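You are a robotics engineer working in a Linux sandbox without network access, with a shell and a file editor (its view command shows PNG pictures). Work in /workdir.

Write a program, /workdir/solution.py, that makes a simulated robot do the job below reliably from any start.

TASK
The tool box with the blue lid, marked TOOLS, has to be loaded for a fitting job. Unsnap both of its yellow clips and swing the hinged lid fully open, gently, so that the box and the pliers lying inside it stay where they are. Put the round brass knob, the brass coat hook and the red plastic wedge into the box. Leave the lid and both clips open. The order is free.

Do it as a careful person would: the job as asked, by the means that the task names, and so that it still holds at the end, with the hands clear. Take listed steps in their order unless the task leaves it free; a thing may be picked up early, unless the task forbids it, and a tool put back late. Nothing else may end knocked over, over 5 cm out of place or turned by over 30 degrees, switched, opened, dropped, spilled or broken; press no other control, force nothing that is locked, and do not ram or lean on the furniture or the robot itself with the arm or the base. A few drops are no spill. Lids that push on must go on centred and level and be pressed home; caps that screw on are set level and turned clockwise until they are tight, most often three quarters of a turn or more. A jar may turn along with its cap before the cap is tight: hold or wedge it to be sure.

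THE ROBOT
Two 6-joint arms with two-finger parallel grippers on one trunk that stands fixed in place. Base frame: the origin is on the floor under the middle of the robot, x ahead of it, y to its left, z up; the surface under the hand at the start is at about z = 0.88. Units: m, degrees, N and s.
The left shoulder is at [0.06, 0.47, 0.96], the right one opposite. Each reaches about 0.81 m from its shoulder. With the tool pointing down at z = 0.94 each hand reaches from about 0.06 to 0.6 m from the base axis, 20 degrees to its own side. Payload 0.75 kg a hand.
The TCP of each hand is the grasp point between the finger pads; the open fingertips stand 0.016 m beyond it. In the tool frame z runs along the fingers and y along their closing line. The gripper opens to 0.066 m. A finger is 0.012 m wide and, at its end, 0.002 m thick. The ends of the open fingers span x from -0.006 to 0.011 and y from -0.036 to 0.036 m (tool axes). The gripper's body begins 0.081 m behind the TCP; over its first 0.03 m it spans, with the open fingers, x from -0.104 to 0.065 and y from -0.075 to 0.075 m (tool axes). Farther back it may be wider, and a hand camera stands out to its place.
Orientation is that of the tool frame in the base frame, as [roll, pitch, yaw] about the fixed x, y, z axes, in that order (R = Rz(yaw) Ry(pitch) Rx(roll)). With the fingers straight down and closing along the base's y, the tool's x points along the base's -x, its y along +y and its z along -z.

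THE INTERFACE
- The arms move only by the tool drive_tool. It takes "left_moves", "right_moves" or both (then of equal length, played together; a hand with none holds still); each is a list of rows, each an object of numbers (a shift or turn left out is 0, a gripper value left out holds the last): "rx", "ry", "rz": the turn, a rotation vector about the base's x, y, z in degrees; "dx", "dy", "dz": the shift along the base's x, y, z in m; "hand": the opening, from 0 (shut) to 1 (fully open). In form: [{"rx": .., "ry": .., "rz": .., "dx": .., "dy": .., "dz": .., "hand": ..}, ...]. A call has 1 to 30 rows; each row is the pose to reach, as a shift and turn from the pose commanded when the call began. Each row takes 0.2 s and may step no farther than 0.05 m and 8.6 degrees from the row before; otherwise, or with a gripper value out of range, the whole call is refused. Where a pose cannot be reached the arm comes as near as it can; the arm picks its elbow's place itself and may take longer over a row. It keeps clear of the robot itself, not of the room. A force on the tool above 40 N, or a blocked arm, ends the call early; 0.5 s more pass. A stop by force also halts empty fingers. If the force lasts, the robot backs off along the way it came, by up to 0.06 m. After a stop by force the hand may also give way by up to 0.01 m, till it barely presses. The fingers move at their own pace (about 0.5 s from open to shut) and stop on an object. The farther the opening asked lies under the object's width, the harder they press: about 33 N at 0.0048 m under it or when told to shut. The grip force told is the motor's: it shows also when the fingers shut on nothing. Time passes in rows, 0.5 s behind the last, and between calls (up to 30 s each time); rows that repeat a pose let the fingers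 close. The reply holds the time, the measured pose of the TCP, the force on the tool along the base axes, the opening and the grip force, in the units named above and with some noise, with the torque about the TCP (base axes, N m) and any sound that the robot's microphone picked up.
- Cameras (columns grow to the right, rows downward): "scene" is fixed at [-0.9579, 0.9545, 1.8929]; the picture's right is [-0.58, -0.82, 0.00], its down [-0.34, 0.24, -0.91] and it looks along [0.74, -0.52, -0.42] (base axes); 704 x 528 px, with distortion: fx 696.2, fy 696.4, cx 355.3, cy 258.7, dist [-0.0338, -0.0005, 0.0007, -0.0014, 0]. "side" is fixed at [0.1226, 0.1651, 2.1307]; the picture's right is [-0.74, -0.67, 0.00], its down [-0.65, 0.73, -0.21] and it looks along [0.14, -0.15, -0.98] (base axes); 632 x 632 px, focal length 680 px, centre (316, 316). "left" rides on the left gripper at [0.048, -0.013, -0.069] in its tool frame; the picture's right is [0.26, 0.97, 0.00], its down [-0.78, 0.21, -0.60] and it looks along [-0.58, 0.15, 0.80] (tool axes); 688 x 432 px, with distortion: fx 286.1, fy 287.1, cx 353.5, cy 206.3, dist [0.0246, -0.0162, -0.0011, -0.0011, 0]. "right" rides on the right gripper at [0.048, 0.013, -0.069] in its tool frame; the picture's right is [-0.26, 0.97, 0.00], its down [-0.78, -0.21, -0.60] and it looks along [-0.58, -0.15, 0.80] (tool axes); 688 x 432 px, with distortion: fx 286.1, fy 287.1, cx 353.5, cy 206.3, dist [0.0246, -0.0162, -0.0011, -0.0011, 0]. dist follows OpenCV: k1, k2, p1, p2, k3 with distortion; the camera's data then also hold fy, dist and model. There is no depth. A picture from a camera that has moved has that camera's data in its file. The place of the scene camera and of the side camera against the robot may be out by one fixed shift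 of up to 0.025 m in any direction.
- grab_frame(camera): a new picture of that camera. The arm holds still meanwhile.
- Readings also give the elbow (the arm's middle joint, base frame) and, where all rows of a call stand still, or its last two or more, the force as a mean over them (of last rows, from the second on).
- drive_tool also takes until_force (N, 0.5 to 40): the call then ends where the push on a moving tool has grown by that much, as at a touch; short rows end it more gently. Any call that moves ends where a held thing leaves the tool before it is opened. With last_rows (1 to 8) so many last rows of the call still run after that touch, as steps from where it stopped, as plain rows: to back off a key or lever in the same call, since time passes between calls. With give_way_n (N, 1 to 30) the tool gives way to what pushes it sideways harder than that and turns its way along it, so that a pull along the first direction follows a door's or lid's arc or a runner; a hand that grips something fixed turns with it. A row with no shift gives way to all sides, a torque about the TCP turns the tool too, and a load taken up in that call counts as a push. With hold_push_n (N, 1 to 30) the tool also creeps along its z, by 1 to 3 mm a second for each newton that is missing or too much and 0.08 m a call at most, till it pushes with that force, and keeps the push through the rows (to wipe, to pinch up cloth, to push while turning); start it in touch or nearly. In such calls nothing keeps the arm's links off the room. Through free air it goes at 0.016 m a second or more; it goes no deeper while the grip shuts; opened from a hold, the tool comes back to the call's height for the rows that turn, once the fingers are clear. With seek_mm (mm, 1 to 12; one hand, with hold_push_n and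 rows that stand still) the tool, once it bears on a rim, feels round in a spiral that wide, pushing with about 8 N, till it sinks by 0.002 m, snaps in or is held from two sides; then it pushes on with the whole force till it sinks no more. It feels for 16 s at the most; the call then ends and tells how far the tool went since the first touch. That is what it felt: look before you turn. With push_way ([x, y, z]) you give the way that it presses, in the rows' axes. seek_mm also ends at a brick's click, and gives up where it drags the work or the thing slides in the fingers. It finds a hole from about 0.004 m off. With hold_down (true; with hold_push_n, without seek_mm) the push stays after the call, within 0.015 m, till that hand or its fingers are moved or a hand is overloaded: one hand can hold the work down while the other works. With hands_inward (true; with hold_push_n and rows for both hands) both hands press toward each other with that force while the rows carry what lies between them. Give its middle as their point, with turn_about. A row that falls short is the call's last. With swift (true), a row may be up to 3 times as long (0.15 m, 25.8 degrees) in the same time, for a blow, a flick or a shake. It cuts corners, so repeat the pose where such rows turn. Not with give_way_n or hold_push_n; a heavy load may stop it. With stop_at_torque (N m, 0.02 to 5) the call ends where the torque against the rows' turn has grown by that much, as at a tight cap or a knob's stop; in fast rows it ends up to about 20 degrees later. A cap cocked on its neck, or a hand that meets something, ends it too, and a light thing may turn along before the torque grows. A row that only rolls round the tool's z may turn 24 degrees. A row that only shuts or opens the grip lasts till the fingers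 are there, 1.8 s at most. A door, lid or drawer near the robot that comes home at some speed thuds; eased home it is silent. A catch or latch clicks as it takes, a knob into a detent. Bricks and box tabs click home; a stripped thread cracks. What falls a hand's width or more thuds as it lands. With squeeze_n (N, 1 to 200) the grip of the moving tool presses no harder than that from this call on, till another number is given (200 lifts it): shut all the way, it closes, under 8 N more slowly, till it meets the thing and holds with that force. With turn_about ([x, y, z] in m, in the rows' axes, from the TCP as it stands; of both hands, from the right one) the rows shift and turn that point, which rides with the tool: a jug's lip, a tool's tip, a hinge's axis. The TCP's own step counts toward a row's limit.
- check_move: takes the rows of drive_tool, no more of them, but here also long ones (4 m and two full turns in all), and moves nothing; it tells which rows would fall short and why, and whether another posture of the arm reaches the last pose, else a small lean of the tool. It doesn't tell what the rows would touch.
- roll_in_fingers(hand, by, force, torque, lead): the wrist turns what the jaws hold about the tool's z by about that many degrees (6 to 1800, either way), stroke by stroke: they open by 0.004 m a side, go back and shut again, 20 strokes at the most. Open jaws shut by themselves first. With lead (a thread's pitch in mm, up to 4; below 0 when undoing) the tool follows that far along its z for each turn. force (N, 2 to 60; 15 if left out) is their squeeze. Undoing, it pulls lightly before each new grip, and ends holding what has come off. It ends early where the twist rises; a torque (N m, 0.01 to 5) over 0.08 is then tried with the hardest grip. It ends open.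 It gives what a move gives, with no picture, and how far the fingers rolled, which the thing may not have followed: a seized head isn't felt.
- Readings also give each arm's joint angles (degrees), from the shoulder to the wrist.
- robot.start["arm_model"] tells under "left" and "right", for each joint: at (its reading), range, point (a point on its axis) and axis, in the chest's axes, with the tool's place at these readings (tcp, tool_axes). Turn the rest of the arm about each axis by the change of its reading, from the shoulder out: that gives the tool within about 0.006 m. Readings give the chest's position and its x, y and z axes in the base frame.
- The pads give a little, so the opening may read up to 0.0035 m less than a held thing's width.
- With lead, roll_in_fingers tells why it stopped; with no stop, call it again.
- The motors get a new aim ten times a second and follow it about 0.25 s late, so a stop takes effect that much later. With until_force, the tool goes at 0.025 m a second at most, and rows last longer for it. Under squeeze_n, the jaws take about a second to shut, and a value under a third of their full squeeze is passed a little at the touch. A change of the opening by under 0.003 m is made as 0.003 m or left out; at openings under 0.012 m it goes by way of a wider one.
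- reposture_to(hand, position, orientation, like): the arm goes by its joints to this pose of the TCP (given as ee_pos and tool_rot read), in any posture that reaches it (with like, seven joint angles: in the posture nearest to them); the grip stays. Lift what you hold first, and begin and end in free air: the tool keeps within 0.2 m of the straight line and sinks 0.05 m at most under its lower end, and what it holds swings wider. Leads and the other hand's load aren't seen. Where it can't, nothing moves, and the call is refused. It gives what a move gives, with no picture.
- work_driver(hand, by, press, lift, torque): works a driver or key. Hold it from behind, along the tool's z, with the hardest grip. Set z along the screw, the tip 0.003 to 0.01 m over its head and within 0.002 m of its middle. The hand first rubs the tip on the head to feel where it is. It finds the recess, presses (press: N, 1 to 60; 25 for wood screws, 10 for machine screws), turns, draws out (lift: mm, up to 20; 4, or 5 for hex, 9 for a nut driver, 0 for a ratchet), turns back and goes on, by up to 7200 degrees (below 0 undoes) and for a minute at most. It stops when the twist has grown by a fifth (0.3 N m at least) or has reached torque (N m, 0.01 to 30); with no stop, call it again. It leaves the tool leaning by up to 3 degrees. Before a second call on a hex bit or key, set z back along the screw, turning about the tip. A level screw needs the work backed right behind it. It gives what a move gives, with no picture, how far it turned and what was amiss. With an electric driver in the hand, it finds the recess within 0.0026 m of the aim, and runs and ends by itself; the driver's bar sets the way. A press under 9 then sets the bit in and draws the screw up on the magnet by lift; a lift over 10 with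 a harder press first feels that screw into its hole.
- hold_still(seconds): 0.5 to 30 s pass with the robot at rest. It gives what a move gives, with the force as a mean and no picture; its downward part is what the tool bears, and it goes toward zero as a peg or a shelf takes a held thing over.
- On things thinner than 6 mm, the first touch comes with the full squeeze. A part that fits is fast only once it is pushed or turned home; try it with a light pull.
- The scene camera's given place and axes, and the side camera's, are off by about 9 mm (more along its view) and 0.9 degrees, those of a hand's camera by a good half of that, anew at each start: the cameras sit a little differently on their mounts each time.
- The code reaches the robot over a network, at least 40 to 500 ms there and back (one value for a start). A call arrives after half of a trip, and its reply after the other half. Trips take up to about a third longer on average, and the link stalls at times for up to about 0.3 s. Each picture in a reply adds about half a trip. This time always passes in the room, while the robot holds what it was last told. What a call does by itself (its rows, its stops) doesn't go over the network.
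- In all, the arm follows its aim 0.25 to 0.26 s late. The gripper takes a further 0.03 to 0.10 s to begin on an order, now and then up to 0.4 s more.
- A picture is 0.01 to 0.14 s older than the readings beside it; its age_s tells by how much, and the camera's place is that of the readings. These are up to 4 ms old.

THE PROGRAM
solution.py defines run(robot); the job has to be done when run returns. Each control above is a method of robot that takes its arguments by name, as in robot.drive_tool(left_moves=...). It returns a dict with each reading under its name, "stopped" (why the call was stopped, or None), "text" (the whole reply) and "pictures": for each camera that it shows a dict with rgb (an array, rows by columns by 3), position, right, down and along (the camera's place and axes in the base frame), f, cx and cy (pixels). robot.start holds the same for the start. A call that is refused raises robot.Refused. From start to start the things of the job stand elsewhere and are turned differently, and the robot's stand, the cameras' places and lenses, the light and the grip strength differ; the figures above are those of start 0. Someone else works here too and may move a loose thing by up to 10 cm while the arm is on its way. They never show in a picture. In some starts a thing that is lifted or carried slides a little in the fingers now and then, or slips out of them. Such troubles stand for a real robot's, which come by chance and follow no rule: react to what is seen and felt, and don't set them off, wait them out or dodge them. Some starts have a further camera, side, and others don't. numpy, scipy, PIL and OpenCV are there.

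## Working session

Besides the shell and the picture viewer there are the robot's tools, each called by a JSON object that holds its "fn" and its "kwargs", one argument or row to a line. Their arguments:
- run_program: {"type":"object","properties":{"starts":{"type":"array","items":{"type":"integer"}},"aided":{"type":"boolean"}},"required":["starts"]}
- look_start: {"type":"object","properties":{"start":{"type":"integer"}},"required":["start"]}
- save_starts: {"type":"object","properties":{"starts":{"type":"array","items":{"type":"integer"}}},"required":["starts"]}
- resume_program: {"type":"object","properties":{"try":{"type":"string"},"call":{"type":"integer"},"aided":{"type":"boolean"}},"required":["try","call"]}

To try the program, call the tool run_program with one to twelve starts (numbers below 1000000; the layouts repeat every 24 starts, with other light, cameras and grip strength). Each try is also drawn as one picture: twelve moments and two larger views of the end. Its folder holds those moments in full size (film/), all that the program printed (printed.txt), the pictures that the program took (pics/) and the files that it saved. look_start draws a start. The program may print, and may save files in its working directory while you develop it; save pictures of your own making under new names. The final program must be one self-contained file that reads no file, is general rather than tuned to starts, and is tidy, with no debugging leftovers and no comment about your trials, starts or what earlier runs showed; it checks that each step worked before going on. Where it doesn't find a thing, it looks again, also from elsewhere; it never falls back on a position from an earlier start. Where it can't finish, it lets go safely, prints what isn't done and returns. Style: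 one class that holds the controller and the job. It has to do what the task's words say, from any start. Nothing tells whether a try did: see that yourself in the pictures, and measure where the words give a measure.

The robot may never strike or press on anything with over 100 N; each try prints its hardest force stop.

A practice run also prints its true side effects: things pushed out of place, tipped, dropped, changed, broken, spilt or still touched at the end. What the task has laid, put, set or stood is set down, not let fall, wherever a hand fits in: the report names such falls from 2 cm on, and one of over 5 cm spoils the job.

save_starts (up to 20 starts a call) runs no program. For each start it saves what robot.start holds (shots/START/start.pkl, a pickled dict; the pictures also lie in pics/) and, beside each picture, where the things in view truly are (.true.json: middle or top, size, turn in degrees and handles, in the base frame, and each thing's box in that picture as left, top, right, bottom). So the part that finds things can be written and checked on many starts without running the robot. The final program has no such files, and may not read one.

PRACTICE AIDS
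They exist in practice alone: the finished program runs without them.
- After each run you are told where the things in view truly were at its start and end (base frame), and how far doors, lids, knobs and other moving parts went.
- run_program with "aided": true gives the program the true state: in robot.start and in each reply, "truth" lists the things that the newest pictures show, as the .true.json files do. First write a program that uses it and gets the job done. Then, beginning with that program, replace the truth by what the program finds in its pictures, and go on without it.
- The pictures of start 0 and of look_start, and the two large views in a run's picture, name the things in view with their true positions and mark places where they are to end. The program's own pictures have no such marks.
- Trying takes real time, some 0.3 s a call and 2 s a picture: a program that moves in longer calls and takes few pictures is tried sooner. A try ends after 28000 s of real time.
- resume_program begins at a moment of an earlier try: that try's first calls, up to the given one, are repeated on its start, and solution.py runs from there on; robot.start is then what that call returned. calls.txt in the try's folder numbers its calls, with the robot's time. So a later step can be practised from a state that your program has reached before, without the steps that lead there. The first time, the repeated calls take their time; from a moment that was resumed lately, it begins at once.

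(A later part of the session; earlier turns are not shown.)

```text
truly, at the start (base frame, m): tool box left latch middle [0.291, 0.214, 1.006], turned to 0.0 degrees (shut 0.0, open 90.0); tool box right latch middle [0.291, -0.026, 1.006], turned to 0.0 degrees (shut 0.0, open 90.0); tool box lid middle [0.408, 0.094, 1.048], turned to -0.0 degrees (shut 0.0, open 100.0); cabinet knob middle [0.44, -0.215, 0.892], turned -141.0 degrees; tool box middle [0.41, 0.094, 0.96], turned -90.0 degrees; coat hook middle [0.303, 0.406, 0.887], turned 174.0 degrees; levelling wedge middle [0.371, -0.304, 0.887], turned 13.0 degrees; parts cup middle [0.37, -0.51, 0.92], turned -90.0 degrees; screw cup middle [0.37, 0.654, 0.92], turned -90.0 degrees; large angle bracket middle [0.635, -0.315, 1.102], turned 9.0 degrees; large angle bracket middle [0.633, -0.351, 1.102], turned -172.0 degrees; medium wire connector drawer middle [0.667, 0.432, 1.202], slid to 0.0 (shut 0.0, open 0.111); medium metric fluted dowel drawer middle [0.667, 0.432, 1.1], slid to -0.0 (shut 0.0, open 0.111); small metric wire connector drawer middle [0.667, -0.428, 1.1], slid to 0.0 (shut 0.0, open 0.111); small wire connector drawer middle [0.667, 0.528, 1.202], slid to 0.0 (shut 0.0, open 0.111); large metric wire connector drawer middle [0.667, -0.524, 1.1], slid to 0.0 (shut 0.0, open 0.111)
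truly, at the end (base frame, m): tool box left latch middle [0.291, 0.223, 1.0], turned to 90.0 degrees (shut 0.0, open 90.0); tool box right latch middle [0.29, -0.03, 1.0], turned to 90.0 degrees (shut 0.0, open 90.0); tool box lid middle [0.54, 0.096, 1.143], turned to 100.0 degrees (shut 0.0, open 100.0); cabinet knob middle [0.469, 0.064, 0.897], turned -142.0 degrees; tool box middle [0.41, 0.096, 0.96], turned -90.0 degrees; coat hook middle [0.412, 0.228, 0.892], turned 86.0 degrees; levelling wedge middle [0.46, -0.011, 0.892], turned 89.0 degrees; pliers middle [0.402, 0.095, 0.893], turned -90.0 degrees; parts cup middle [0.37, -0.51, 0.92], turned -90.0 degrees; screw cup middle [0.37, 0.654, 0.92], turned -90.0 degrees; large angle bracket middle [0.635, -0.315, 1.102], turned 9.0 degrees; large angle bracket middle [0.633, -0.351, 1.102], turned -172.0 degrees; medium wire connector drawer middle [0.667, 0.432, 1.202], slid to 0.0 (shut 0.0, open 0.111); medium metric fluted dowel drawer middle [0.667, 0.432, 1.1], slid to -0.0 (shut 0.0, open 0.111); small wire connector drawer middle [0.667, 0.528, 1.202], slid to 0.0 (shut 0.0, open 0.111); small metric fluted dowel drawer middle [0.667, 0.528, 1.1], slid to 0.0 (shut 0.0, open 0.111)
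truly, parts that move: tool box left latch turns from 0 (shut) to 90 (open) degrees: 0 at the start, 0 to 90 on the way, 90 at the end; tool box right latch turns from 0 (shut) to 90 (open) degrees: 0 at the start, 0 to 90 on the way, 90 at the end; tool box lid turns from 0 (shut) to 100 (open) degrees: -0 at the start, -0 to 100 on the way, 100 at the end; medium wire connector drawer slides from 0 (shut) to 111 (open) mm: 0 at the start, 0 to 0 on the way, 0 at the end; medium metric fluted dowel drawer slides from 0 (shut) to 111 (open) mm: -0 at the start, -0 to -0 on the way, -0 at the end; small metric wire connector drawer slides from 0 (shut) to 111 (open) mm: 0 at the start, 0 to 0 on the way, 0 at the end; small wire connector drawer slides from 0 (shut) to 111 (open) mm: 0 at the start, 0 to 0 on the way, 0 at the end; large metric wire connector drawer slides from 0 (shut) to 111 (open) mm: 0 at the start, 0 to 0 on the way, 0 at the end
The box is open and loaded.

start 1208: the program ran to its end; ended at 315 s after 165 calls; force stops 0; side effects: none; picture: runs/044_start1208/film.png
truly, at the start (base frame, m): tool box left latch middle [0.232, 0.07, 1.006], turned to 0.0 degrees (shut 0.0, open 90.0); tool box right latch middle [0.232, -0.17, 1.006], turned to 0.0 degrees (shut 0.0, open 90.0); tool box lid middle [0.349, -0.05, 1.048], turned to -0.0 degrees (shut 0.0, open 100.0); cabinet knob middle [0.282, -0.353, 0.892], turned 7.0 degrees; tool box middle [0.351, -0.05, 0.96], turned -90.0 degrees; coat hook middle [0.327, 0.326, 0.887], turned 19.0 degrees; levelling wedge middle [0.46, -0.4, 0.887], turned 56.0 degrees; screw cup middle [0.311, 0.51, 0.92], turned -90.0 degrees; parts cup middle [0.37, -0.61, 0.92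], turned -90.0 degrees; large angle bracket middle [0.635, -0.415, 1.102], turned 9.0 degrees; large angle bracket middle [0.633, -0.451, 1.102], turned -172.0 degrees; small wire connector drawer middle [0.667, 0.428, 1.202], slid to 0.0 (shut 0.0, open 0.111); tiny wire connector drawer middle [0.667, 0.524, 1.202], slid to 0.0 (shut 0.0, open 0.111); large angle bracket drawer middle [0.667, -0.432, 1.1], slid to 0.0 (shut 0.0, open 0.111); small metric fluted dowel drawer middle [0.667, 0.428, 1.1], slid to 0.0 (shut 0.0, open 0.111); tiny metric fluted dowel drawer middle [0.667, 0.524, 1.1], slid to 0.0 (shut 0.0, open 0.111)
truly, at the end (base frame, m): tool box left latch middle [0.23, 0.074, 1.0], turned to 90.0 degrees (shut 0.0, open 90.0); tool box right latch middle [0.232, -0.179, 1.0], turned to 90.0 degrees (shut 0.0, open 90.0); tool box lid middle [0.48, -0.05, 1.143], turned to 100.0 degrees (shut 0.0, open 100.0); cabinet knob middle [0.328, -0.173, 0.897], turned 175.0 degrees; tool box middle [0.35, -0.051, 0.96], turned -89.0 degrees; coat hook middle [0.351, 0.08, 0.892], turned 89.0 degrees; levelling wedge middle [0.39, -0.17, 0.892], turned 75.0 degrees; pliers middle [0.342, -0.052, 0.893], turned -89.0 degrees; screw cup middle [0.311, 0.51, 0.92], turned -90.0 degrees; parts cup middle [0.37, -0.61, 0.92], turned -90.0 degrees; large angle bracket middle [0.635, -0.415, 1.102], turned 9.0 degrees; large angle bracket middle [0.633, -0.451, 1.102], turned -172.0 degrees; large angle bracket drawer middle [0.667, -0.432, 1.1], slid to 0.0 (shut 0.0, open 0.111); small metric wire connector drawer middle [0.667, -0.528, 1.1], slid to 0.0 (shut 0.0, open 0.111); small wire connector drawer middle [0.667, 0.428, 1.202], slid to 0.0 (shut 0.0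, open 0.111); tiny wire connector drawer middle [0.667, 0.524, 1.202], slid to 0.0 (shut 0.0, open 0.111)
truly, parts that move: tool box left latch turns from 0 (shut) to 90 (open) degrees: 0 at the start, 0 to 90 on the way, 90 at the end; tool box right latch turns from 0 (shut) to 90 (open) degrees: 0 at the start, 0 to 90 on the way, 90 at the end; tool box lid turns from 0 (shut) to 100 (open) degrees: -0 at the start, -0 to 100 on the way, 100 at the end; small wire connector drawer slides from 0 (shut) to 111 (open) mm: 0 at the start, 0 to 0 on the way, 0 at the end; tiny wire connector drawer slides from 0 (shut) to 111 (open) mm: 0 at the start, 0 to 0 on the way, 0 at the end; large angle bracket drawer slides from 0 (shut) to 111 (open) mm: 0 at the start, 0 to 0 on the way, 0 at the end; small metric fluted dowel drawer slides from 0 (shut) to 111 (open) mm: 0 at the start, 0 to 0 on the way, 0 at the end; tiny metric fluted dowel drawer slides from 0 (shut) to 111 (open) mm: 0 at the start, 0 to 0 on the way, 0 at the end
The box is open and loaded.

start 1209: the program ran to its end; ended at 331 s after 169 calls; force stops 0; side effects: none; picture: runs/044_start1209/film.png
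truly, at the start (base frame, m): tool box left latch middle [0.253, 0.17, 1.006], turned to 0.0 degrees (shut 0.0, open 90.0); tool box right latch middle [0.253, -0.07, 1.006], turned to 0.0 degrees (shut 0.0, open 90.0); tool box lid middle [0.37, 0.05, 1.048], turned to -0.0 degrees (shut 0.0, open 100.0); cabinet knob middle [0.335, -0.294, 0.892], turned 89.0 degrees; tool box middle [0.372, 0.05, 0.96], turned -90.0 degrees; coat hook middle [0.405, 0.409, 0.887], turned -62.0 degrees; levelling wedge middle [0.451, -0.27, 0.887], turned -52.0 degrees; parts cup middle [0.37, -0.51, 0.92], turned -90.0 degrees; screw cup middle [0.332, 0.61, 0.92], turned -90.0 degrees; medium wire connector drawer middle [0.667, 0.432, 1.202], slid to 0.0 (shut 0.0, open 0.111); medium metric fluted dowel drawer middle [0.667, 0.432, 1.1], slid to -0.0 (shut 0.0, open 0.111); small wire connector drawer middle [0.667, 0.528, 1.202], slid to 0.0 (shut 0.0, open 0.111); small metric wire connector drawer middle [0.667, -0.428, 1.1], slid to 0.0 (shut 0.0, open 0.111); small metric fluted dowel drawer middle [0.667, 0.528, 1.1], slid to 0.0 (shut 0.0, open 0.111); large metric wire connector drawer middle [0.667, -0.524, 1.1], slid to 0.0 (shut 0.0, open 0.111); medium door bumper drawer middle [0.667, 0.432, 1.268], slid to 0.0 (shut 0.0, open 0.111)
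truly, at the end (base frame, m): tool box left latch middle [0.251, 0.178, 1.0], turned to 90.0 degrees (shut 0.0, open 90.0); tool box right latch middle [0.251, -0.074, 1.0], turned to 90.0 degrees (shut 0.0, open 90.0); tool box lid middle [0.5, 0.052, 1.143], turned to 100.0 degrees (shut 0.0, open 100.0); cabinet knob middle [0.414, 0.002, 0.897], turned 8.0 degrees; tool box middle [0.37, 0.052, 0.96], turned -90.0 degrees; coat hook middle [0.37, 0.188, 0.892], turned 88.0 degrees; levelling wedge middle [0.409, -0.07, 0.892], turned 73.0 degrees; pliers middle [0.362, 0.051, 0.893], turned -90.0 degrees; parts cup middle [0.37, -0.51, 0.92], turned -90.0 degrees; screw cup middle [0.332, 0.61, 0.92], turned -90.0 degrees; medium wire connector drawer middle [0.667, 0.432, 1.202], slid to 0.0 (shut 0.0, open 0.111); medium metric fluted dowel drawer middle [0.667, 0.432, 1.1], slid to -0.0 (shut 0.0, open 0.111); small wire connector drawer middle [0.667, 0.528, 1.202], slid to 0.0 (shut 0.0, open 0.111); small metric fluted dowel drawer middle [0.667, 0.528, 1.1], slid to 0.0 (shut 0.0, open 0.111); small metric wire connector drawer middle [0.667, -0.428, 1.1], slid to 0.0 (shut 0.0, open 0.111); large metric wire connector drawer middle [0.667, -0.524, 1.1], slid to 0.0 (shut 0.0, open 0.111)
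truly, parts that move: tool box left latch turns from 0 (shut) to 90 (open) degrees: 0 at the start, 0 to 90 on the way, 90 at the end; tool box right latch turns from 0 (shut) to 90 (open) degrees: 0 at the start, 0 to 90 on the way, 90 at the end; tool box lid turns from 0 (shut) to 100 (open) degrees: -0 at the start, -0 to 100 on the way, 100 at the end; medium wire connector drawer slides from 0 (shut) to 111 (open) mm: 0 at the start, 0 to 0 on the way, 0 at the end; medium metric fluted dowel drawer slides from 0 (shut) to 111 (open) mm: -0 at the start, -0 to -0 on the way, -0 at the end; small wire connector drawer slides from 0 (shut) to 111 (open) mm: 0 at the start, 0 to 0 on the way, 0 at the end; small metric wire connector drawer slides from 0 (shut) to 111 (open) mm: 0 at the start, 0 to 0 on the way, 0 at the end; small metric fluted dowel drawer slides from 0 (shut) to 111 (open) mm: 0 at the start, 0 to 0 on the way, 0 at the end
The box is open and loaded.

start 1213: the program ran to its end; ended at 491 s after 234 calls; force stops 0; side effects: none; picture: runs/044_start1213/film.png
truly, at the start (base frame, m): tool box left latch middle [0.291, 0.207, 1.006], turned to 0.0 degrees (shut 0.0, open 90.0); tool box right latch middle [0.291, -0.033, 1.006], turned to 0.0 degrees (shut 0.0, open 90.0); tool box lid middle [0.408, 0.087, 1.048], turned to -0.0 degrees (shut 0.0, open 100.0); cabinet knob middle [0.397, -0.214, 0.892], turned -38.0 degrees; tool box middle [0.41, 0.087, 0.96], turned -90.0 degrees; coat hook middle [0.291, 0.394, 0.887], turned 178.0 degrees; levelling wedge middle [0.484, -0.212, 0.887], turned -2.0 degrees; parts cup middle [0.37, -0.51, 0.92], turned -90.0 degrees; screw cup middle [0.37, 0.647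, 0.92], turned -90.0 degrees; medium wire connector drawer middle [0.667, 0.432, 1.202], slid to 0.0 (shut 0.0, open 0.111); medium metric fluted dowel drawer middle [0.667, 0.432, 1.1], slid to -0.0 (shut 0.0, open 0.111); small metric wire connector drawer middle [0.667, -0.428, 1.1], slid to 0.0 (shut 0.0, open 0.111); small wire connector drawer middle [0.667, 0.528, 1.202], slid to 0.0 (shut 0.0, open 0.111); large metric wire connector drawer middle [0.667, -0.524, 1.1], slid to 0.0 (shut 0.0, open 0.111); small metric fluted dowel drawer middle [0.667, 0.528, 1.1], slid to 0.0 (shut 0.0, open 0.111); medium door bumper drawer middle [0.667, 0.432, 1.268], slid to 0.0 (shut 0.0, open 0.111)
truly, at the end (base frame, m): tool box left latch middle [0.29, 0.212, 1.0], turned to 90.0 degrees (shut 0.0, open 90.0); tool box right latch middle [0.291, -0.04, 1.0], turned to 90.0 degrees (shut 0.0, open 90.0); tool box lid middle [0.54, 0.087, 1.143], turned to 100.0 degrees (shut 0.0, open 100.0); cabinet knob middle [0.466, 0.035, 0.897], turned -48.0 degrees; tool box middle [0.41, 0.086, 0.96], turned -90.0 degrees; coat hook middle [0.41, 0.217, 0.892], turned 87.0 degrees; levelling wedge middle [0.457, -0.043, 0.892], turned -88.0 degrees; pliers middle [0.402, 0.085, 0.893], turned -90.0 degrees; parts cup middle [0.37, -0.51, 0.92], turned -90.0 degrees; screw cup middle [0.37, 0.647, 0.92], turned -90.0 degrees; medium wire connector drawer middle [0.667, 0.432, 1.202], slid to 0.0 (shut 0.0, open 0.111); medium metric fluted dowel drawer middle [0.667, 0.432, 1.1], slid to -0.0 (shut 0.0, open 0.111); small wire connector drawer middle [0.667, 0.528, 1.202], slid to 0.0 (shut 0.0, open 0.111); small metric fluted dowel drawer middle [0.667, 0.528, 1.1],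 slid to 0.0 (shut 0.0, open 0.111); small metric wire connector drawer middle [0.667, -0.428, 1.1], slid to 0.0 (shut 0.0, open 0.111); large metric wire connector drawer middle [0.667, -0.524, 1.1], slid to 0.0 (shut 0.0, open 0.111)
truly, parts that move: tool box left latch turns from 0 (shut) to 90 (open) degrees: 0 at the start, 0 to 90 on the way, 90 at the end; tool box right latch turns from 0 (shut) to 90 (open) degrees: 0 at the start, 0 to 90 on the way, 90 at the end; tool box lid turns from 0 (shut) to 100 (open) degrees: -0 at the start, -0 to 100 on the way, 100 at the end; medium wire connector drawer slides from 0 (shut) to 111 (open) mm: 0 at the start, 0 to 0 on the way, 0 at the end; medium metric fluted dowel drawer slides from 0 (shut) to 111 (open) mm: -0 at the start, -0 to -0 on the way, -0 at the end; small metric wire connector drawer slides from 0 (shut) to 111 (open) mm: 0 at the start, 0 to 0 on the way, 0 at the end; small wire connector drawer slides from 0 (shut) to 111 (open) mm: 0 at the start, 0 to 0 on the way, 0 at the end; large metric wire connector drawer slides from 0 (shut) to 111 (open) mm: 0 at the start, 0 to 0 on the way, 0 at the end
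Trying again, as a move was stopped in row 9 (left hand): the held thing left the tool; the commanded pose is now the measured one.
The box is open and loaded.

start 1215: the program ran to its end; ended at 358 s after 189 calls; force stops 0; side effects: none; picture: runs/044_start1215/film.png
truly, at the start (base frame, m): tool box left latch middle [0.291, 0.209, 1.006], turned to 0.0 degrees (shut 0.0, open 90.0); tool box right latch middle [0.291, -0.031, 1.006], turned to 0.0 degrees (shut 0.0, open 90.0); tool box lid middle [0.408, 0.089, 1.048], turned to -0.0 degrees (shut 0.0, open 100.0); cabinet knob middle [0.4, -0.189, 0.892], turned -77.0 degrees; tool box middle [0.41, 0.089, 0.96], turned -90.0 degrees; coat hook middle [0.304, 0.416, 0.887], turned 167.0 degrees; levelling wedge middle [0.392, -0.322, 0.887], turned 162.0 degrees; parts cup middle [0.37, -0.51, 0.92], turned -90.0 degrees; screw cup middle [0.37, 0.649, 0.92], turned -90.0 degrees; medium wire connector drawer middle [0.667, 0.432, 1.202], slid to 0.0 (shut 0.0, open 0.111); medium metric fluted dowel drawer middle [0.667, 0.432, 1.1], slid to -0.0 (shut 0.0, open 0.111); small wire connector drawer middle [0.667, 0.528, 1.202], slid to 0.0 (shut 0.0, open 0.111); small metric wire connector drawer middle [0.667, -0.428, 1.1], slid to 0.0 (shut 0.0, open 0.111); small metric fluted dowel drawer middle [0.667, 0.528, 1.1], slid to 0.0 (shut 0.0, open 0.111); large metric wire connector drawer middle [0.667, -0.524, 1.1], slid to 0.0 (shut 0.0, open 0.111); small metric wire connector middle [0.668, -0.401, 1.096], turned -72.0 degrees
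truly, at the end (base frame, m): tool box left latch middle [0.289, 0.215, 1.0], turned to 90.0 degrees (shut 0.0, open 90.0); tool box right latch middle [0.29, -0.037, 1.0], turned to 90.0 degrees (shut 0.0, open 90.0); tool box lid middle [0.539, 0.09, 1.143], turned to 100.0 degrees (shut 0.0, open 100.0); cabinet knob middle [0.467, 0.063, 0.897], turned -116.0 degrees; tool box middle [0.409, 0.09, 0.96], turned -90.0 degrees; coat hook middle [0.41, 0.218, 0.892], turned 88.0 degrees; levelling wedge middle [0.459, -0.016, 0.892], turned 90.0 degrees; pliers middle [0.401, 0.089, 0.893], turned -90.0 degrees; parts cup middle [0.37, -0.51, 0.92], turned -90.0 degrees; screw cup middle [0.37, 0.649, 0.92], turned -90.0 degrees; medium wire connector drawer middle [0.667, 0.432, 1.202], slid to 0.0 (shut 0.0, open 0.111); medium metric fluted dowel drawer middle [0.667, 0.432, 1.1], slid to -0.0 (shut 0.0, open 0.111); small wire connector drawer middle [0.667, 0.528, 1.202], slid to 0.0 (shut 0.0, open 0.111); small metric fluted dowel drawer middle [0.667, 0.528, 1.1], slid to 0.0 (shut 0.0, open 0.111); medium door bumper drawer middle [0.667, 0.432, 1.268], slid to 0.0 (shut 0.0, open 0.111); small metric wire connector drawer middle [0.667, -0.428, 1.1], slid to 0.0 (shut 0.0, open 0.111)
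truly, parts that move: tool box left latch turns from 0 (shut) to 90 (open) degrees: 0 at the start, 0 to 90 on the way, 90 at the end; tool box right latch turns from 0 (shut) to 90 (open) degrees: 0 at the start, 0 to 90 on the way, 90 at the end; tool box lid turns from 0 (shut) to 100 (open) degrees: -0 at the start, -0 to 100 on the way, 100 at the end; medium wire connector drawer slides from 0 (shut) to 111 (open) mm: 0 at the start, 0 to 0 on the way, 0 at the end; medium metric fluted dowel drawer slides from 0 (shut) to 111 (open) mm: -0 at the start, -0 to -0 on the way, -0 at the end; small wire connector drawer slides from 0 (shut) to 111 (open) mm: 0 at the start, 0 to 0 on the way, 0 at the end; small metric wire connector drawer slides from 0 (shut) to 111 (open) mm: 0 at the start, 0 to 0 on the way, 0 at the end; small metric fluted dowel drawer slides from 0 (shut) to 111 (open) mm: 0 at the start, 0 to 0 on the way, 0 at the end
The box is open and loaded.

start 1217: the program ran to its end; ended at 315 s after 172 calls; force stops 0; side effects: none; picture: runs/044_start1217/film.png
truly, at the start (base frame, m): tool box left latch middle [0.291, 0.076, 1.006], turned to 0.0 degrees (shut 0.0, open 90.0); tool box right latch middle [0.291, -0.164, 1.006], turned to 0.0 degrees (shut 0.0, open 90.0); tool box lid middle [0.408, -0.044, 1.048], turned to -0.0 degrees (shut 0.0, open 100.0); cabinet knob middle [0.266, -0.274, 0.892], turned 96.0 degrees; tool box middle [0.41, -0.044, 0.96], turned -90.0 degrees; coat hook middle [0.301, 0.364, 0.887], turned 77.0 degrees; levelling wedge middle [0.515, -0.476, 0.887], turned -25.0 degrees; screw cup middle [0.37, 0.516, 0.92], turned -90.0 degrees; parts cup middle [0.37, -0.56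, 0.92], turned -90.0 degrees; large angle bracket middle [0.635, -0.365, 1.102], turned 9.0 degrees; small wire connector drawer middle [0.667, 0.478, 1.202], slid to 0.0 (shut 0.0, open 0.111); small metric wire connector drawer middle [0.667, -0.478, 1.1], slid to 0.0 (shut 0.0, open 0.111); small metric fluted dowel drawer middle [0.667, 0.478, 1.1], slid to 0.0 (shut 0.0, open 0.111); medium wire connector drawer middle [0.667, 0.382, 1.202], slid to 0.0 (shut 0.0, open 0.111); medium metric fluted dowel drawer middle [0.667, 0.382, 1.1], slid to -0.0 (shut 0.0, open 0.111); large angle bracket drawer middle [0.667, -0.382, 1.1], slid to 0.0 (shut 0.0, open 0.111)
truly, at the end (base frame, m): tool box left latch middle [0.288, 0.078, 1.0], turned to 90.0 degrees (shut 0.0, open 90.0); tool box right latch middle [0.291, -0.174, 1.0], turned to 90.0 degrees (shut 0.0, open 90.0); tool box lid middle [0.539, -0.045, 1.143], turned to 100.0 degrees (shut 0.0, open 100.0); cabinet knob middle [0.409, -0.176, 0.897], turned -110.0 degrees; tool box middle [0.408, -0.047, 0.96], turned -89.0 degrees; coat hook middle [0.438, 0.087, 0.892], turned 61.0 degrees; levelling wedge middle [0.462, -0.17, 0.892], turned -80.0 degrees; pliers middle [0.401, -0.048, 0.893], turned -89.0 degrees; screw cup middle [0.37, 0.516, 0.92], turned -90.0 degrees; parts cup middle [0.37, -0.56, 0.92], turned -90.0 degrees; large angle bracket middle [0.635, -0.365, 1.102], turned 9.0 degrees; small metric wire connector drawer middle [0.667, -0.478, 1.1], slid to 0.0 (shut 0.0, open 0.111); small wire connector drawer middle [0.667, 0.478, 1.202], slid to 0.0 (shut 0.0, open 0.111); small metric fluted dowel drawer middle [0.667, 0.478, 1.1], slid to 0.0 (shut 0.0, open 0.111); large angle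 bracket drawer middle [0.667, -0.382, 1.1], slid to 0.0 (shut 0.0, open 0.111); medium wire connector drawer middle [0.667, 0.382, 1.202], slid to 0.0 (shut 0.0, open 0.111)
truly, parts that move: tool box left latch turns from 0 (shut) to 90 (open) degrees: 0 at the start, 0 to 90 on the way, 90 at the end; tool box right latch turns from 0 (shut) to 90 (open) degrees: 0 at the start, 0 to 90 on the way, 90 at the end; tool box lid turns from 0 (shut) to 100 (open) degrees: -0 at the start, -0 to 100 on the way, 100 at the end; small wire connector drawer slides from 0 (shut) to 111 (open) mm: 0 at the start, 0 to 0 on the way, 0 at the end; small metric wire connector drawer slides from 0 (shut) to 111 (open) mm: 0 at the start, 0 to 0 on the way, 0 at the end; small metric fluted dowel drawer slides from 0 (shut) to 111 (open) mm: 0 at the start, 0 to 0 on the way, 0 at the end; medium wire connector drawer slides from 0 (shut) to 111 (open) mm: 0 at the start, 0 to 0 on the way, 0 at the end; medium metric fluted dowel drawer slides from 0 (shut) to 111 (open) mm: -0 at the start, -0 to -0 on the way, -0 at the end
The box is open and loaded.

start 1218: the program ran to its end; ended at 335 s after 168 calls; force stops 0; side effects: none; picture: runs/044_start1218/film.png
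truly, at the start (base frame, m): tool box left latch middle [0.291, 0.032, 1.006], turned to 0.0 degrees (shut 0.0, open 90.0); tool box right latch middle [0.291, -0.208, 1.006], turned to 0.0 degrees (shut 0.0, open 90.0); tool box lid middle [0.408, -0.088, 1.048], turned to -0.0 degrees (shut 0.0, open 100.0); cabinet knob middle [0.325, -0.373, 0.892], turned -68.0 degrees; tool box middle [0.41, -0.088, 0.96], turned -90.0 degrees; coat hook middle [0.32, 0.307, 0.887], turned 55.0 degrees; levelling wedge middle [0.325, -0.49, 0.887], turned 114.0 degrees; screw cup middle [0.37, 0.472, 0.92], turned -90.0 degrees; parts cup middle [0.37, -0.61, 0.92], turned -90.0 degrees; large angle bracket middle [0.635, -0.415, 1.102], turned 9.0 degrees; small angle bracket middle [0.617, -0.316, 1.098], turned -86.0 degrees; small wire connector drawer middle [0.667, 0.428, 1.202], slid to 0.0 (shut 0.0, open 0.111); large angle bracket drawer middle [0.667, -0.432, 1.1], slid to 0.0 (shut 0.0, open 0.111); tiny wire connector drawer middle [0.667, 0.524, 1.202], slid to 0.0 (shut 0.0, open 0.111); small metric fluted dowel drawer middle [0.667, 0.428, 1.1], slid to 0.0 (shut 0.0, open 0.111); small metric wire connector drawer middle [0.667, -0.528, 1.1], slid to 0.0 (shut 0.0, open 0.111)
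truly, at the end (base frame, m): tool box left latch middle [0.29, 0.038, 1.0], turned to 90.0 degrees (shut 0.0, open 90.0); tool box right latch middle [0.29, -0.214, 1.0], turned to 90.0 degrees (shut 0.0, open 90.0); tool box lid middle [0.539, -0.088, 1.143], turned to 100.0 degrees (shut 0.0, open 100.0); cabinet knob middle [0.397, 0.048, 0.897], turned -21.0 degrees; tool box middle [0.409, -0.088, 0.96], turned -90.0 degrees; coat hook middle [0.458, 0.043, 0.892], turned 55.0 degrees; levelling wedge middle [0.369, -0.208, 0.892], turned 112.0 degrees; pliers middle [0.401, -0.089, 0.893], turned -90.0 degrees; screw cup middle [0.37, 0.472, 0.92], turned -90.0 degrees; parts cup middle [0.37, -0.61, 0.92], turned -90.0 degrees; large angle bracket middle [0.635, -0.415, 1.102], turned 9.0 degrees; small angle bracket middle [0.617, -0.316, 1.098], turned -86.0 degrees; large angle bracket drawer middle [0.667, -0.432, 1.1], slid to 0.0 (shut 0.0, open 0.111); small metric wire connector drawer middle [0.667, -0.528, 1.1], slid to 0.0 (shut 0.0, open 0.111); large metric shelf pin middle [0.618, -0.425, 0.959], turned 95.0 degrees; small wire connector drawer middle [0.667, 0.428, 1.202], slid to 0.0 (shut 0.0, open 0.111)
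truly, parts that move: tool box left latch turns from 0 (shut) to 90 (open) degrees: 0 at the start, 0 to 90 on the way, 90 at the end; tool box right latch turns from 0 (shut) to 90 (open) degrees: 0 at the start, 0 to 90 on the way, 90 at the end; tool box lid turns from 0 (shut) to 100 (open) degrees: -0 at the start, -0 to 100 on the way, 100 at the end; small wire connector drawer slides from 0 (shut) to 111 (open) mm: 0 at the start, 0 to 0 on the way, 0 at the end; large angle bracket drawer slides from 0 (shut) to 111 (open) mm: 0 at the start, 0 to 0 on the way, 0 at the end; tiny wire connector drawer slides from 0 (shut) to 111 (open) mm: 0 at the start, 0 to 0 on the way, 0 at the end; small metric fluted dowel drawer slides from 0 (shut) to 111 (open) mm: 0 at the start, 0 to 0 on the way, 0 at the end; small metric wire connector drawer slides from 0 (shut) to 111 (open) mm: 0 at the start, 0 to 0 on the way, 0 at the end
The box is open and loaded.

start 1220: the program ran to its end; ended at 321 s after 173 calls; force stops 0; side effects: none; picture: runs/044_start1220/film.png
truly, at the start (base frame, m): tool box left latch middle [0.291, 0.038, 1.006], turned to 0.0 degrees (shut 0.0, open 90.0); tool box right latch middle [0.291, -0.202, 1.006], turned to 0.0 degrees (shut 0.0, open 90.0); tool box lid middle [0.408, -0.082, 1.048], turned to -0.0 degrees (shut 0.0, open 100.0); cabinet knob middle [0.348, -0.475, 0.892], turned -146.0 degrees; tool box middle [0.41, -0.082, 0.96], turned -90.0 degrees; coat hook middle [0.396, 0.209, 0.887], turned 168.0 degrees; levelling wedge middle [0.447, -0.393, 0.887], turned 111.0 degrees; screw cup middle [0.37, 0.478, 0.92], turned -90.0 degrees; parts cup middle [0.37, -0.71, 0.92], turned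 -90.0 degrees; tiny bed bolt middle [0.617, -0.303, 1.092], turned 86.0 degrees; tiny wire connector drawer middle [0.667, 0.424, 1.202], slid to 0.0 (shut 0.0, open 0.111); small angle bracket drawer middle [0.667, -0.436, 1.1], slid to 0.0 (shut 0.0, open 0.111); tiny metric fluted dowel drawer middle [0.667, 0.424, 1.1], slid to 0.0 (shut 0.0, open 0.111); large angle bracket drawer middle [0.667, -0.532, 1.1], slid to 0.0 (shut 0.0, open 0.111); tiny door bumper drawer middle [0.667, 0.424, 1.268], slid to 0.0 (shut 0.0, open 0.111); small metric wall anchor drawer middle [0.667, -0.436, 1.034], slid to -0.0 (shut 0.0, open 0.111)
truly, at the end (base frame, m): tool box left latch middle [0.289, 0.041, 1.0], turned to 90.0 degrees (shut 0.0, open 90.0); tool box right latch middle [0.292, -0.211, 1.0], turned to 90.0 degrees (shut 0.0, open 90.0); tool box lid middle [0.54, -0.082, 1.143], turned to 100.0 degrees (shut 0.0, open 100.0); cabinet knob middle [0.406, -0.209, 0.897], turned -104.0 degrees; tool box middle [0.41, -0.084, 0.96], turned -89.0 degrees; coat hook middle [0.409, 0.037, 0.892], turned -160.0 degrees; levelling wedge middle [0.467, -0.209, 0.892], turned -83.0 degrees; pliers middle [0.402, -0.085, 0.893], turned -89.0 degrees; screw cup middle [0.37, 0.478, 0.92], turned -90.0 degrees; parts cup middle [0.37, -0.71, 0.92], turned -90.0 degrees; tiny bed bolt middle [0.617, -0.303, 1.092], turned 86.0 degrees; small angle bracket drawer middle [0.667, -0.436, 1.1], slid to 0.0 (shut 0.0, open 0.111); tiny wire connector drawer middle [0.667, 0.424, 1.202], slid to 0.0 (shut 0.0, open 0.111); large angle bracket drawer middle [0.667, -0.532, 1.1], slid to 0.0 (shut 0.0, open 0.111); tiny metric fluted dowel drawer middle [0.667, 0.424, 1.1],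 slid to 0.0 (shut 0.0, open 0.111); small metric wall anchor drawer middle [0.667, -0.436, 1.034], slid to -0.0 (shut 0.0, open 0.111)
truly, parts that move: tool box left latch turns from 0 (shut) to 90 (open) degrees: 0 at the start, 0 to 90 on the way, 90 at the end; tool box right latch turns from 0 (shut) to 90 (open) degrees: 0 at the start, 0 to 90 on the way, 90 at the end; tool box lid turns from 0 (shut) to 100 (open) degrees: -0 at the start, -0 to 100 on the way, 100 at the end; tiny wire connector drawer slides from 0 (shut) to 111 (open) mm: 0 at the start, 0 to 0 on the way, 0 at the end; small angle bracket drawer slides from 0 (shut) to 111 (open) mm: 0 at the start, 0 to 0 on the way, 0 at the end; tiny metric fluted dowel drawer slides from 0 (shut) to 111 (open) mm: 0 at the start, 0 to 0 on the way, 0 at the end; large angle bracket drawer slides from 0 (shut) to 111 (open) mm: 0 at the start, 0 to 0 on the way, 0 at the end; tiny door bumper drawer slides from 0 (shut) to 111 (open) mm: 0 at the start, 0 to 0 on the way, 0 at the end
The box is open and loaded.

start 1222: the program ran to its end; ended at 304 s after 171 calls; force stops 0; side effects: none; picture: runs/044_start1222/film.png
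truly, at the start (base frame, m): tool box left latch middle [0.291, 0.192, 1.006], turned to 0.0 degrees (shut 0.0, open 90.0); tool box right latch middle [0.291, -0.048, 1.006], turned to 0.0 degrees (shut 0.0, open 90.0); tool box lid middle [0.408, 0.072, 1.048], turned to -0.0 degrees (shut 0.0, open 100.0); cabinet knob middle [0.378, -0.292, 0.892], turned 148.0 degrees; tool box middle [0.41, 0.072, 0.96], turned -90.0 degrees; coat hook middle [0.371, 0.404, 0.887], turned -90.0 degrees; levelling wedge middle [0.53, -0.39, 0.887], turned -28.0 degrees; parts cup middle [0.37, -0.56, 0.92], turned -90.0 degrees; screw cup middle [0.37, 0.632, 0.92], turned -90.0 degrees; small wire connector drawer middle [0.667, 0.478, 1.202], slid to 0.0 (shut 0.0, open 0.111); small metric fluted dowel drawer middle [0.667, 0.478, 1.1], slid to 0.0 (shut 0.0, open 0.111); small metric wire connector drawer middle [0.667, -0.478, 1.1], slid to 0.0 (shut 0.0, open 0.111); medium wire connector drawer middle [0.667, 0.382, 1.202], slid to 0.0 (shut 0.0, open 0.111); medium metric fluted dowel drawer middle [0.667, 0.382, 1.1], slid to -0.0 (shut 0.0, open 0.111); large angle bracket drawer middle [0.667, -0.382, 1.1], slid to 0.0 (shut 0.0, open 0.111); small door bumper drawer middle [0.667, 0.478, 1.268], slid to -0.0 (shut 0.0, open 0.111)
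truly, at the end (base frame, m): tool box left latch middle [0.291, 0.199, 1.0], turned to 90.0 degrees (shut 0.0, open 90.0); tool box right latch middle [0.29, -0.054, 1.0], turned to 90.0 degrees (shut 0.0, open 90.0); tool box lid middle [0.54, 0.072, 1.143], turned to 100.0 degrees (shut 0.0, open 100.0); cabinet knob middle [0.468, 0.037, 0.897], turned 81.0 degrees; tool box middle [0.409, 0.072, 0.96], turned -90.0 degrees; coat hook middle [0.41, 0.201, 0.892], turned 89.0 degrees; levelling wedge middle [0.455, -0.052, 0.892], turned -58.0 degrees; pliers middle [0.402, 0.071, 0.893], turned -90.0 degrees; parts cup middle [0.37, -0.56, 0.92], turned -90.0 degrees; screw cup middle [0.37, 0.632, 0.92], turned -90.0 degrees; small wire connector drawer middle [0.667, 0.478, 1.202], slid to 0.0 (shut 0.0, open 0.111); small metric fluted dowel drawer middle [0.667, 0.478, 1.1], slid to 0.0 (shut 0.0, open 0.111); medium wire connector drawer middle [0.667, 0.382, 1.202], slid to 0.0 (shut 0.0, open 0.111); small metric wire connector drawer middle [0.667, -0.478, 1.1], slid to 0.0 (shut 0.0, open 0.111); medium metric fluted dowel drawer middle [0.667, 0.382, 1.1], slid to -0.0 (shut 0.0, open 0.111); small door bumper drawer middle [0.667, 0.478, 1.268], slid to -0.0 (shut 0.0, open 0.111)
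truly, parts that move: tool box left latch turns from 0 (shut) to 90 (open) degrees: 0 at the start, 0 to 90 on the way, 90 at the end; tool box right latch turns from 0 (shut) to 90 (open) degrees: 0 at the start, 0 to 90 on the way, 90 at the end; tool box lid turns from 0 (shut) to 100 (open) degrees: -0 at the start, -0 to 100 on the way, 100 at the end; small wire connector drawer slides from 0 (shut) to 111 (open) mm: 0 at the start, 0 to 0 on the way, 0 at the end; small metric fluted dowel drawer slides from 0 (shut) to 111 (open) mm: 0 at the start, 0 to 0 on the way, 0 at the end; small metric wire connector drawer slides from 0 (shut) to 111 (open) mm: 0 at the start, 0 to 0 on the way, 0 at the end; medium wire connector drawer slides from 0 (shut) to 111 (open) mm: 0 at the start, 0 to 0 on the way, 0 at the end; medium metric fluted dowel drawer slides from 0 (shut) to 111 (open) mm: -0 at the start, -0 to -0 on the way, -0 at the end
The box is open and loaded.
```

View /workdir/runs/044_start1213/film.png

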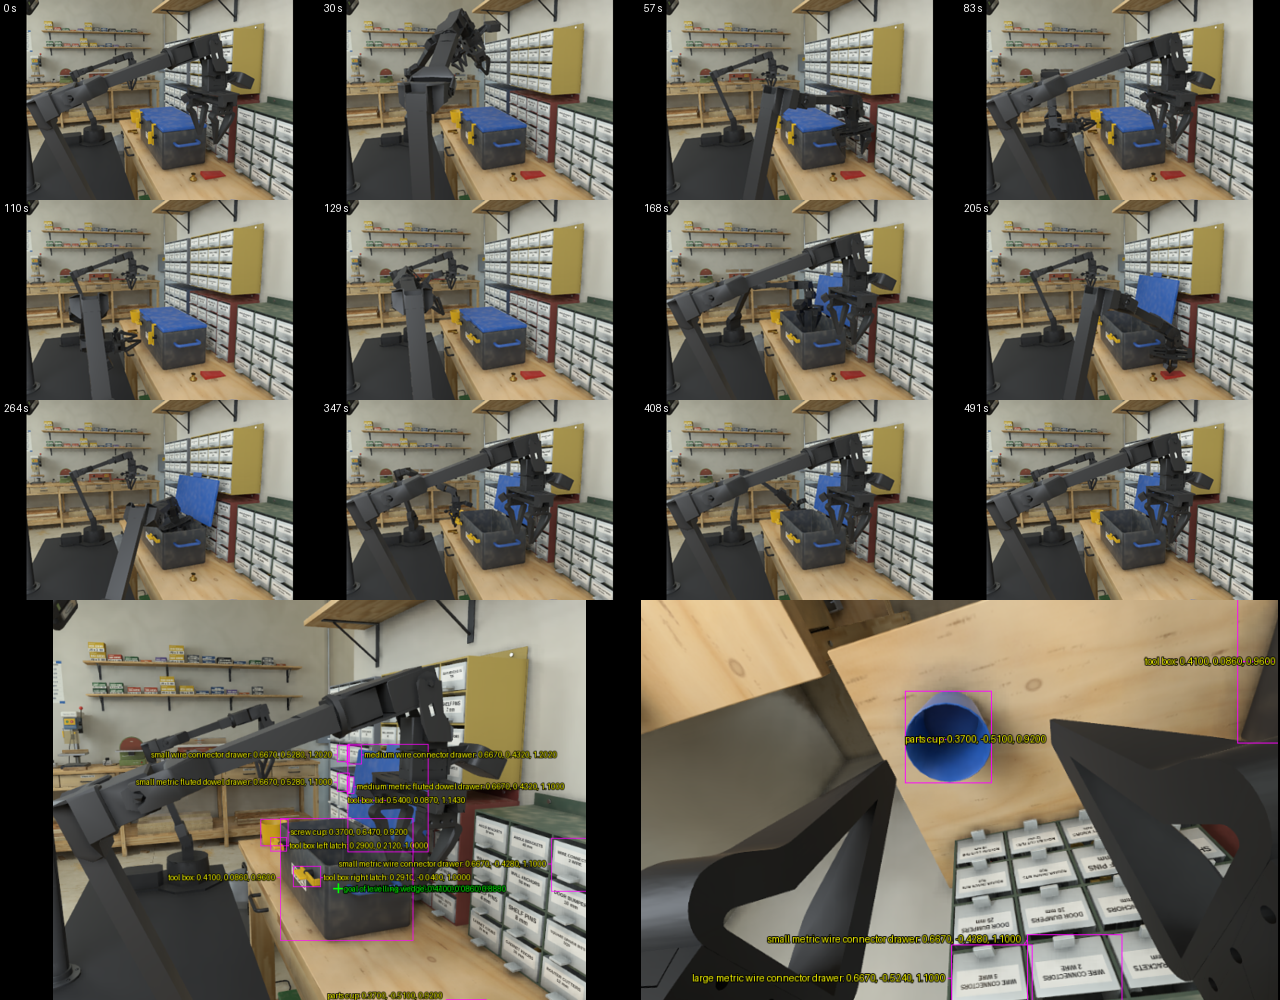

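```bash
cd /workdir && cp solution.py final_044.py && rm -rf src_044 && cp -r src src_044 && ls runs/044_start1213 && cat runs/044_start1213/printed.txt && grep -n -i "left the tool\|stopped\|thud" runs/044_start1213/calls.txt | cut -c1-300; sed -n 1,5p runs/044_start1213/calls.txt | cut -c1-300; ls runs/044_start1213/pics | wc -l
```

```text
calls.txt
film
film.png
pics
printed.txt
solution.py
Trying again, as a move was stopped in row 9 (left hand): the held thing left the tool; the commanded pose is now the measured one.
The box is open and loaded.
1 0.2 s grab_frame
2 0.7 s grab_frame
3 6.8 s drive_tool
4 7.2 s grab_frame
5 7.7 s grab_frame
114
```

```bash
cd /workdir && awk '$2>335' runs/044_start1213/calls.txt | awk '{printf "%s:%s:%s  ", $1,$2,substr($4,1,4)} END{print ""}'; ls runs/044_start1213/pics | grep png | tail -22
```

```text
161:335.3:driv  162:335.6:grab  163:346.9:driv  164:348.0:driv  165:348.3:grab  166:349.9:driv  167:350.9:driv  168:351.3:grab  169:353.1:driv  170:354.1:driv  171:355.1:driv  172:356.4:driv  173:358.1:driv  174:359.8:driv  175:362.9:driv  176:364.1:driv  177:365.4:driv  178:366.4:driv  179:368.1:driv  180:371.0:driv  181:371.3:grab  182:375.0:driv  183:378.8:driv  184:379.2:grab  185:383.4:driv  186:386.6:driv  187:386.9:grab  188:389.0:driv  189:389.3:grab  190:392.8:driv  191:393.1:grab  192:407.9:driv  193:408.9:driv  194:409.9:driv  195:410.3:grab  196:411.9:driv  197:414.3:driv  198:415.4:driv  199:416.4:driv  200:417.4:driv  201:418.5:driv  202:421.9:driv  203:425.4:driv  204:426.6:driv  205:428.4:driv  206:429.7:driv  207:433.6:driv  208:434.0:grab  209:449.9:driv  210:453.3:driv  211:454.3:driv  212:455.4:driv  213:456.4:driv  214:456.7:grab  215:458.5:driv  216:459.6:driv  217:459.9:grab  218:461.6:driv  219:462.6:driv  220:463.7:driv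  221:465.4:driv  222:467.3:driv  223:471.6:driv  224:472.7:driv  225:473.7:driv  226:476.8:driv  227:478.2:driv  228:479.2:driv  229:480.7:driv  230:481.7:driv  231:485.3:driv  232:486.6:driv  233:486.9:grab  234:490.5:driv  
134_right.png
141_right.png
146_right.png
163_right.png
165_right.png
170_right.png
173_right.png
188_right.png
192_left.png
194_left.png
198_left.png
201_left.png
215_left.png
218_right.png
222_left.png
224_left.png
226_left.png
231_left.png
245_left.png
252_left.png
255_left.png
272_left.png
```

```bash
cd /workdir && python3 - <<'E'
from PIL import Image, ImageDraw
names=['194_left','198_left','201_left','215_left','222_left','224_left','226_left','231_left','245_left','252_left','255_left','272_left']
W,H=430,270
m=Image.new('RGB',(W*3,H*4))
for i,n in enumerate(names):
    im=Image.open(f'runs/044_start1213/pics/{n}.png').convert('RGB').resize((W,H))
    ImageDraw.Draw(im).text((4,4),n,fill=(255,255,0))
    m.paste(im,(W*(i%3),H*(i//3)))
m.save('m1213.png')
E
```

```text
(no output)
```

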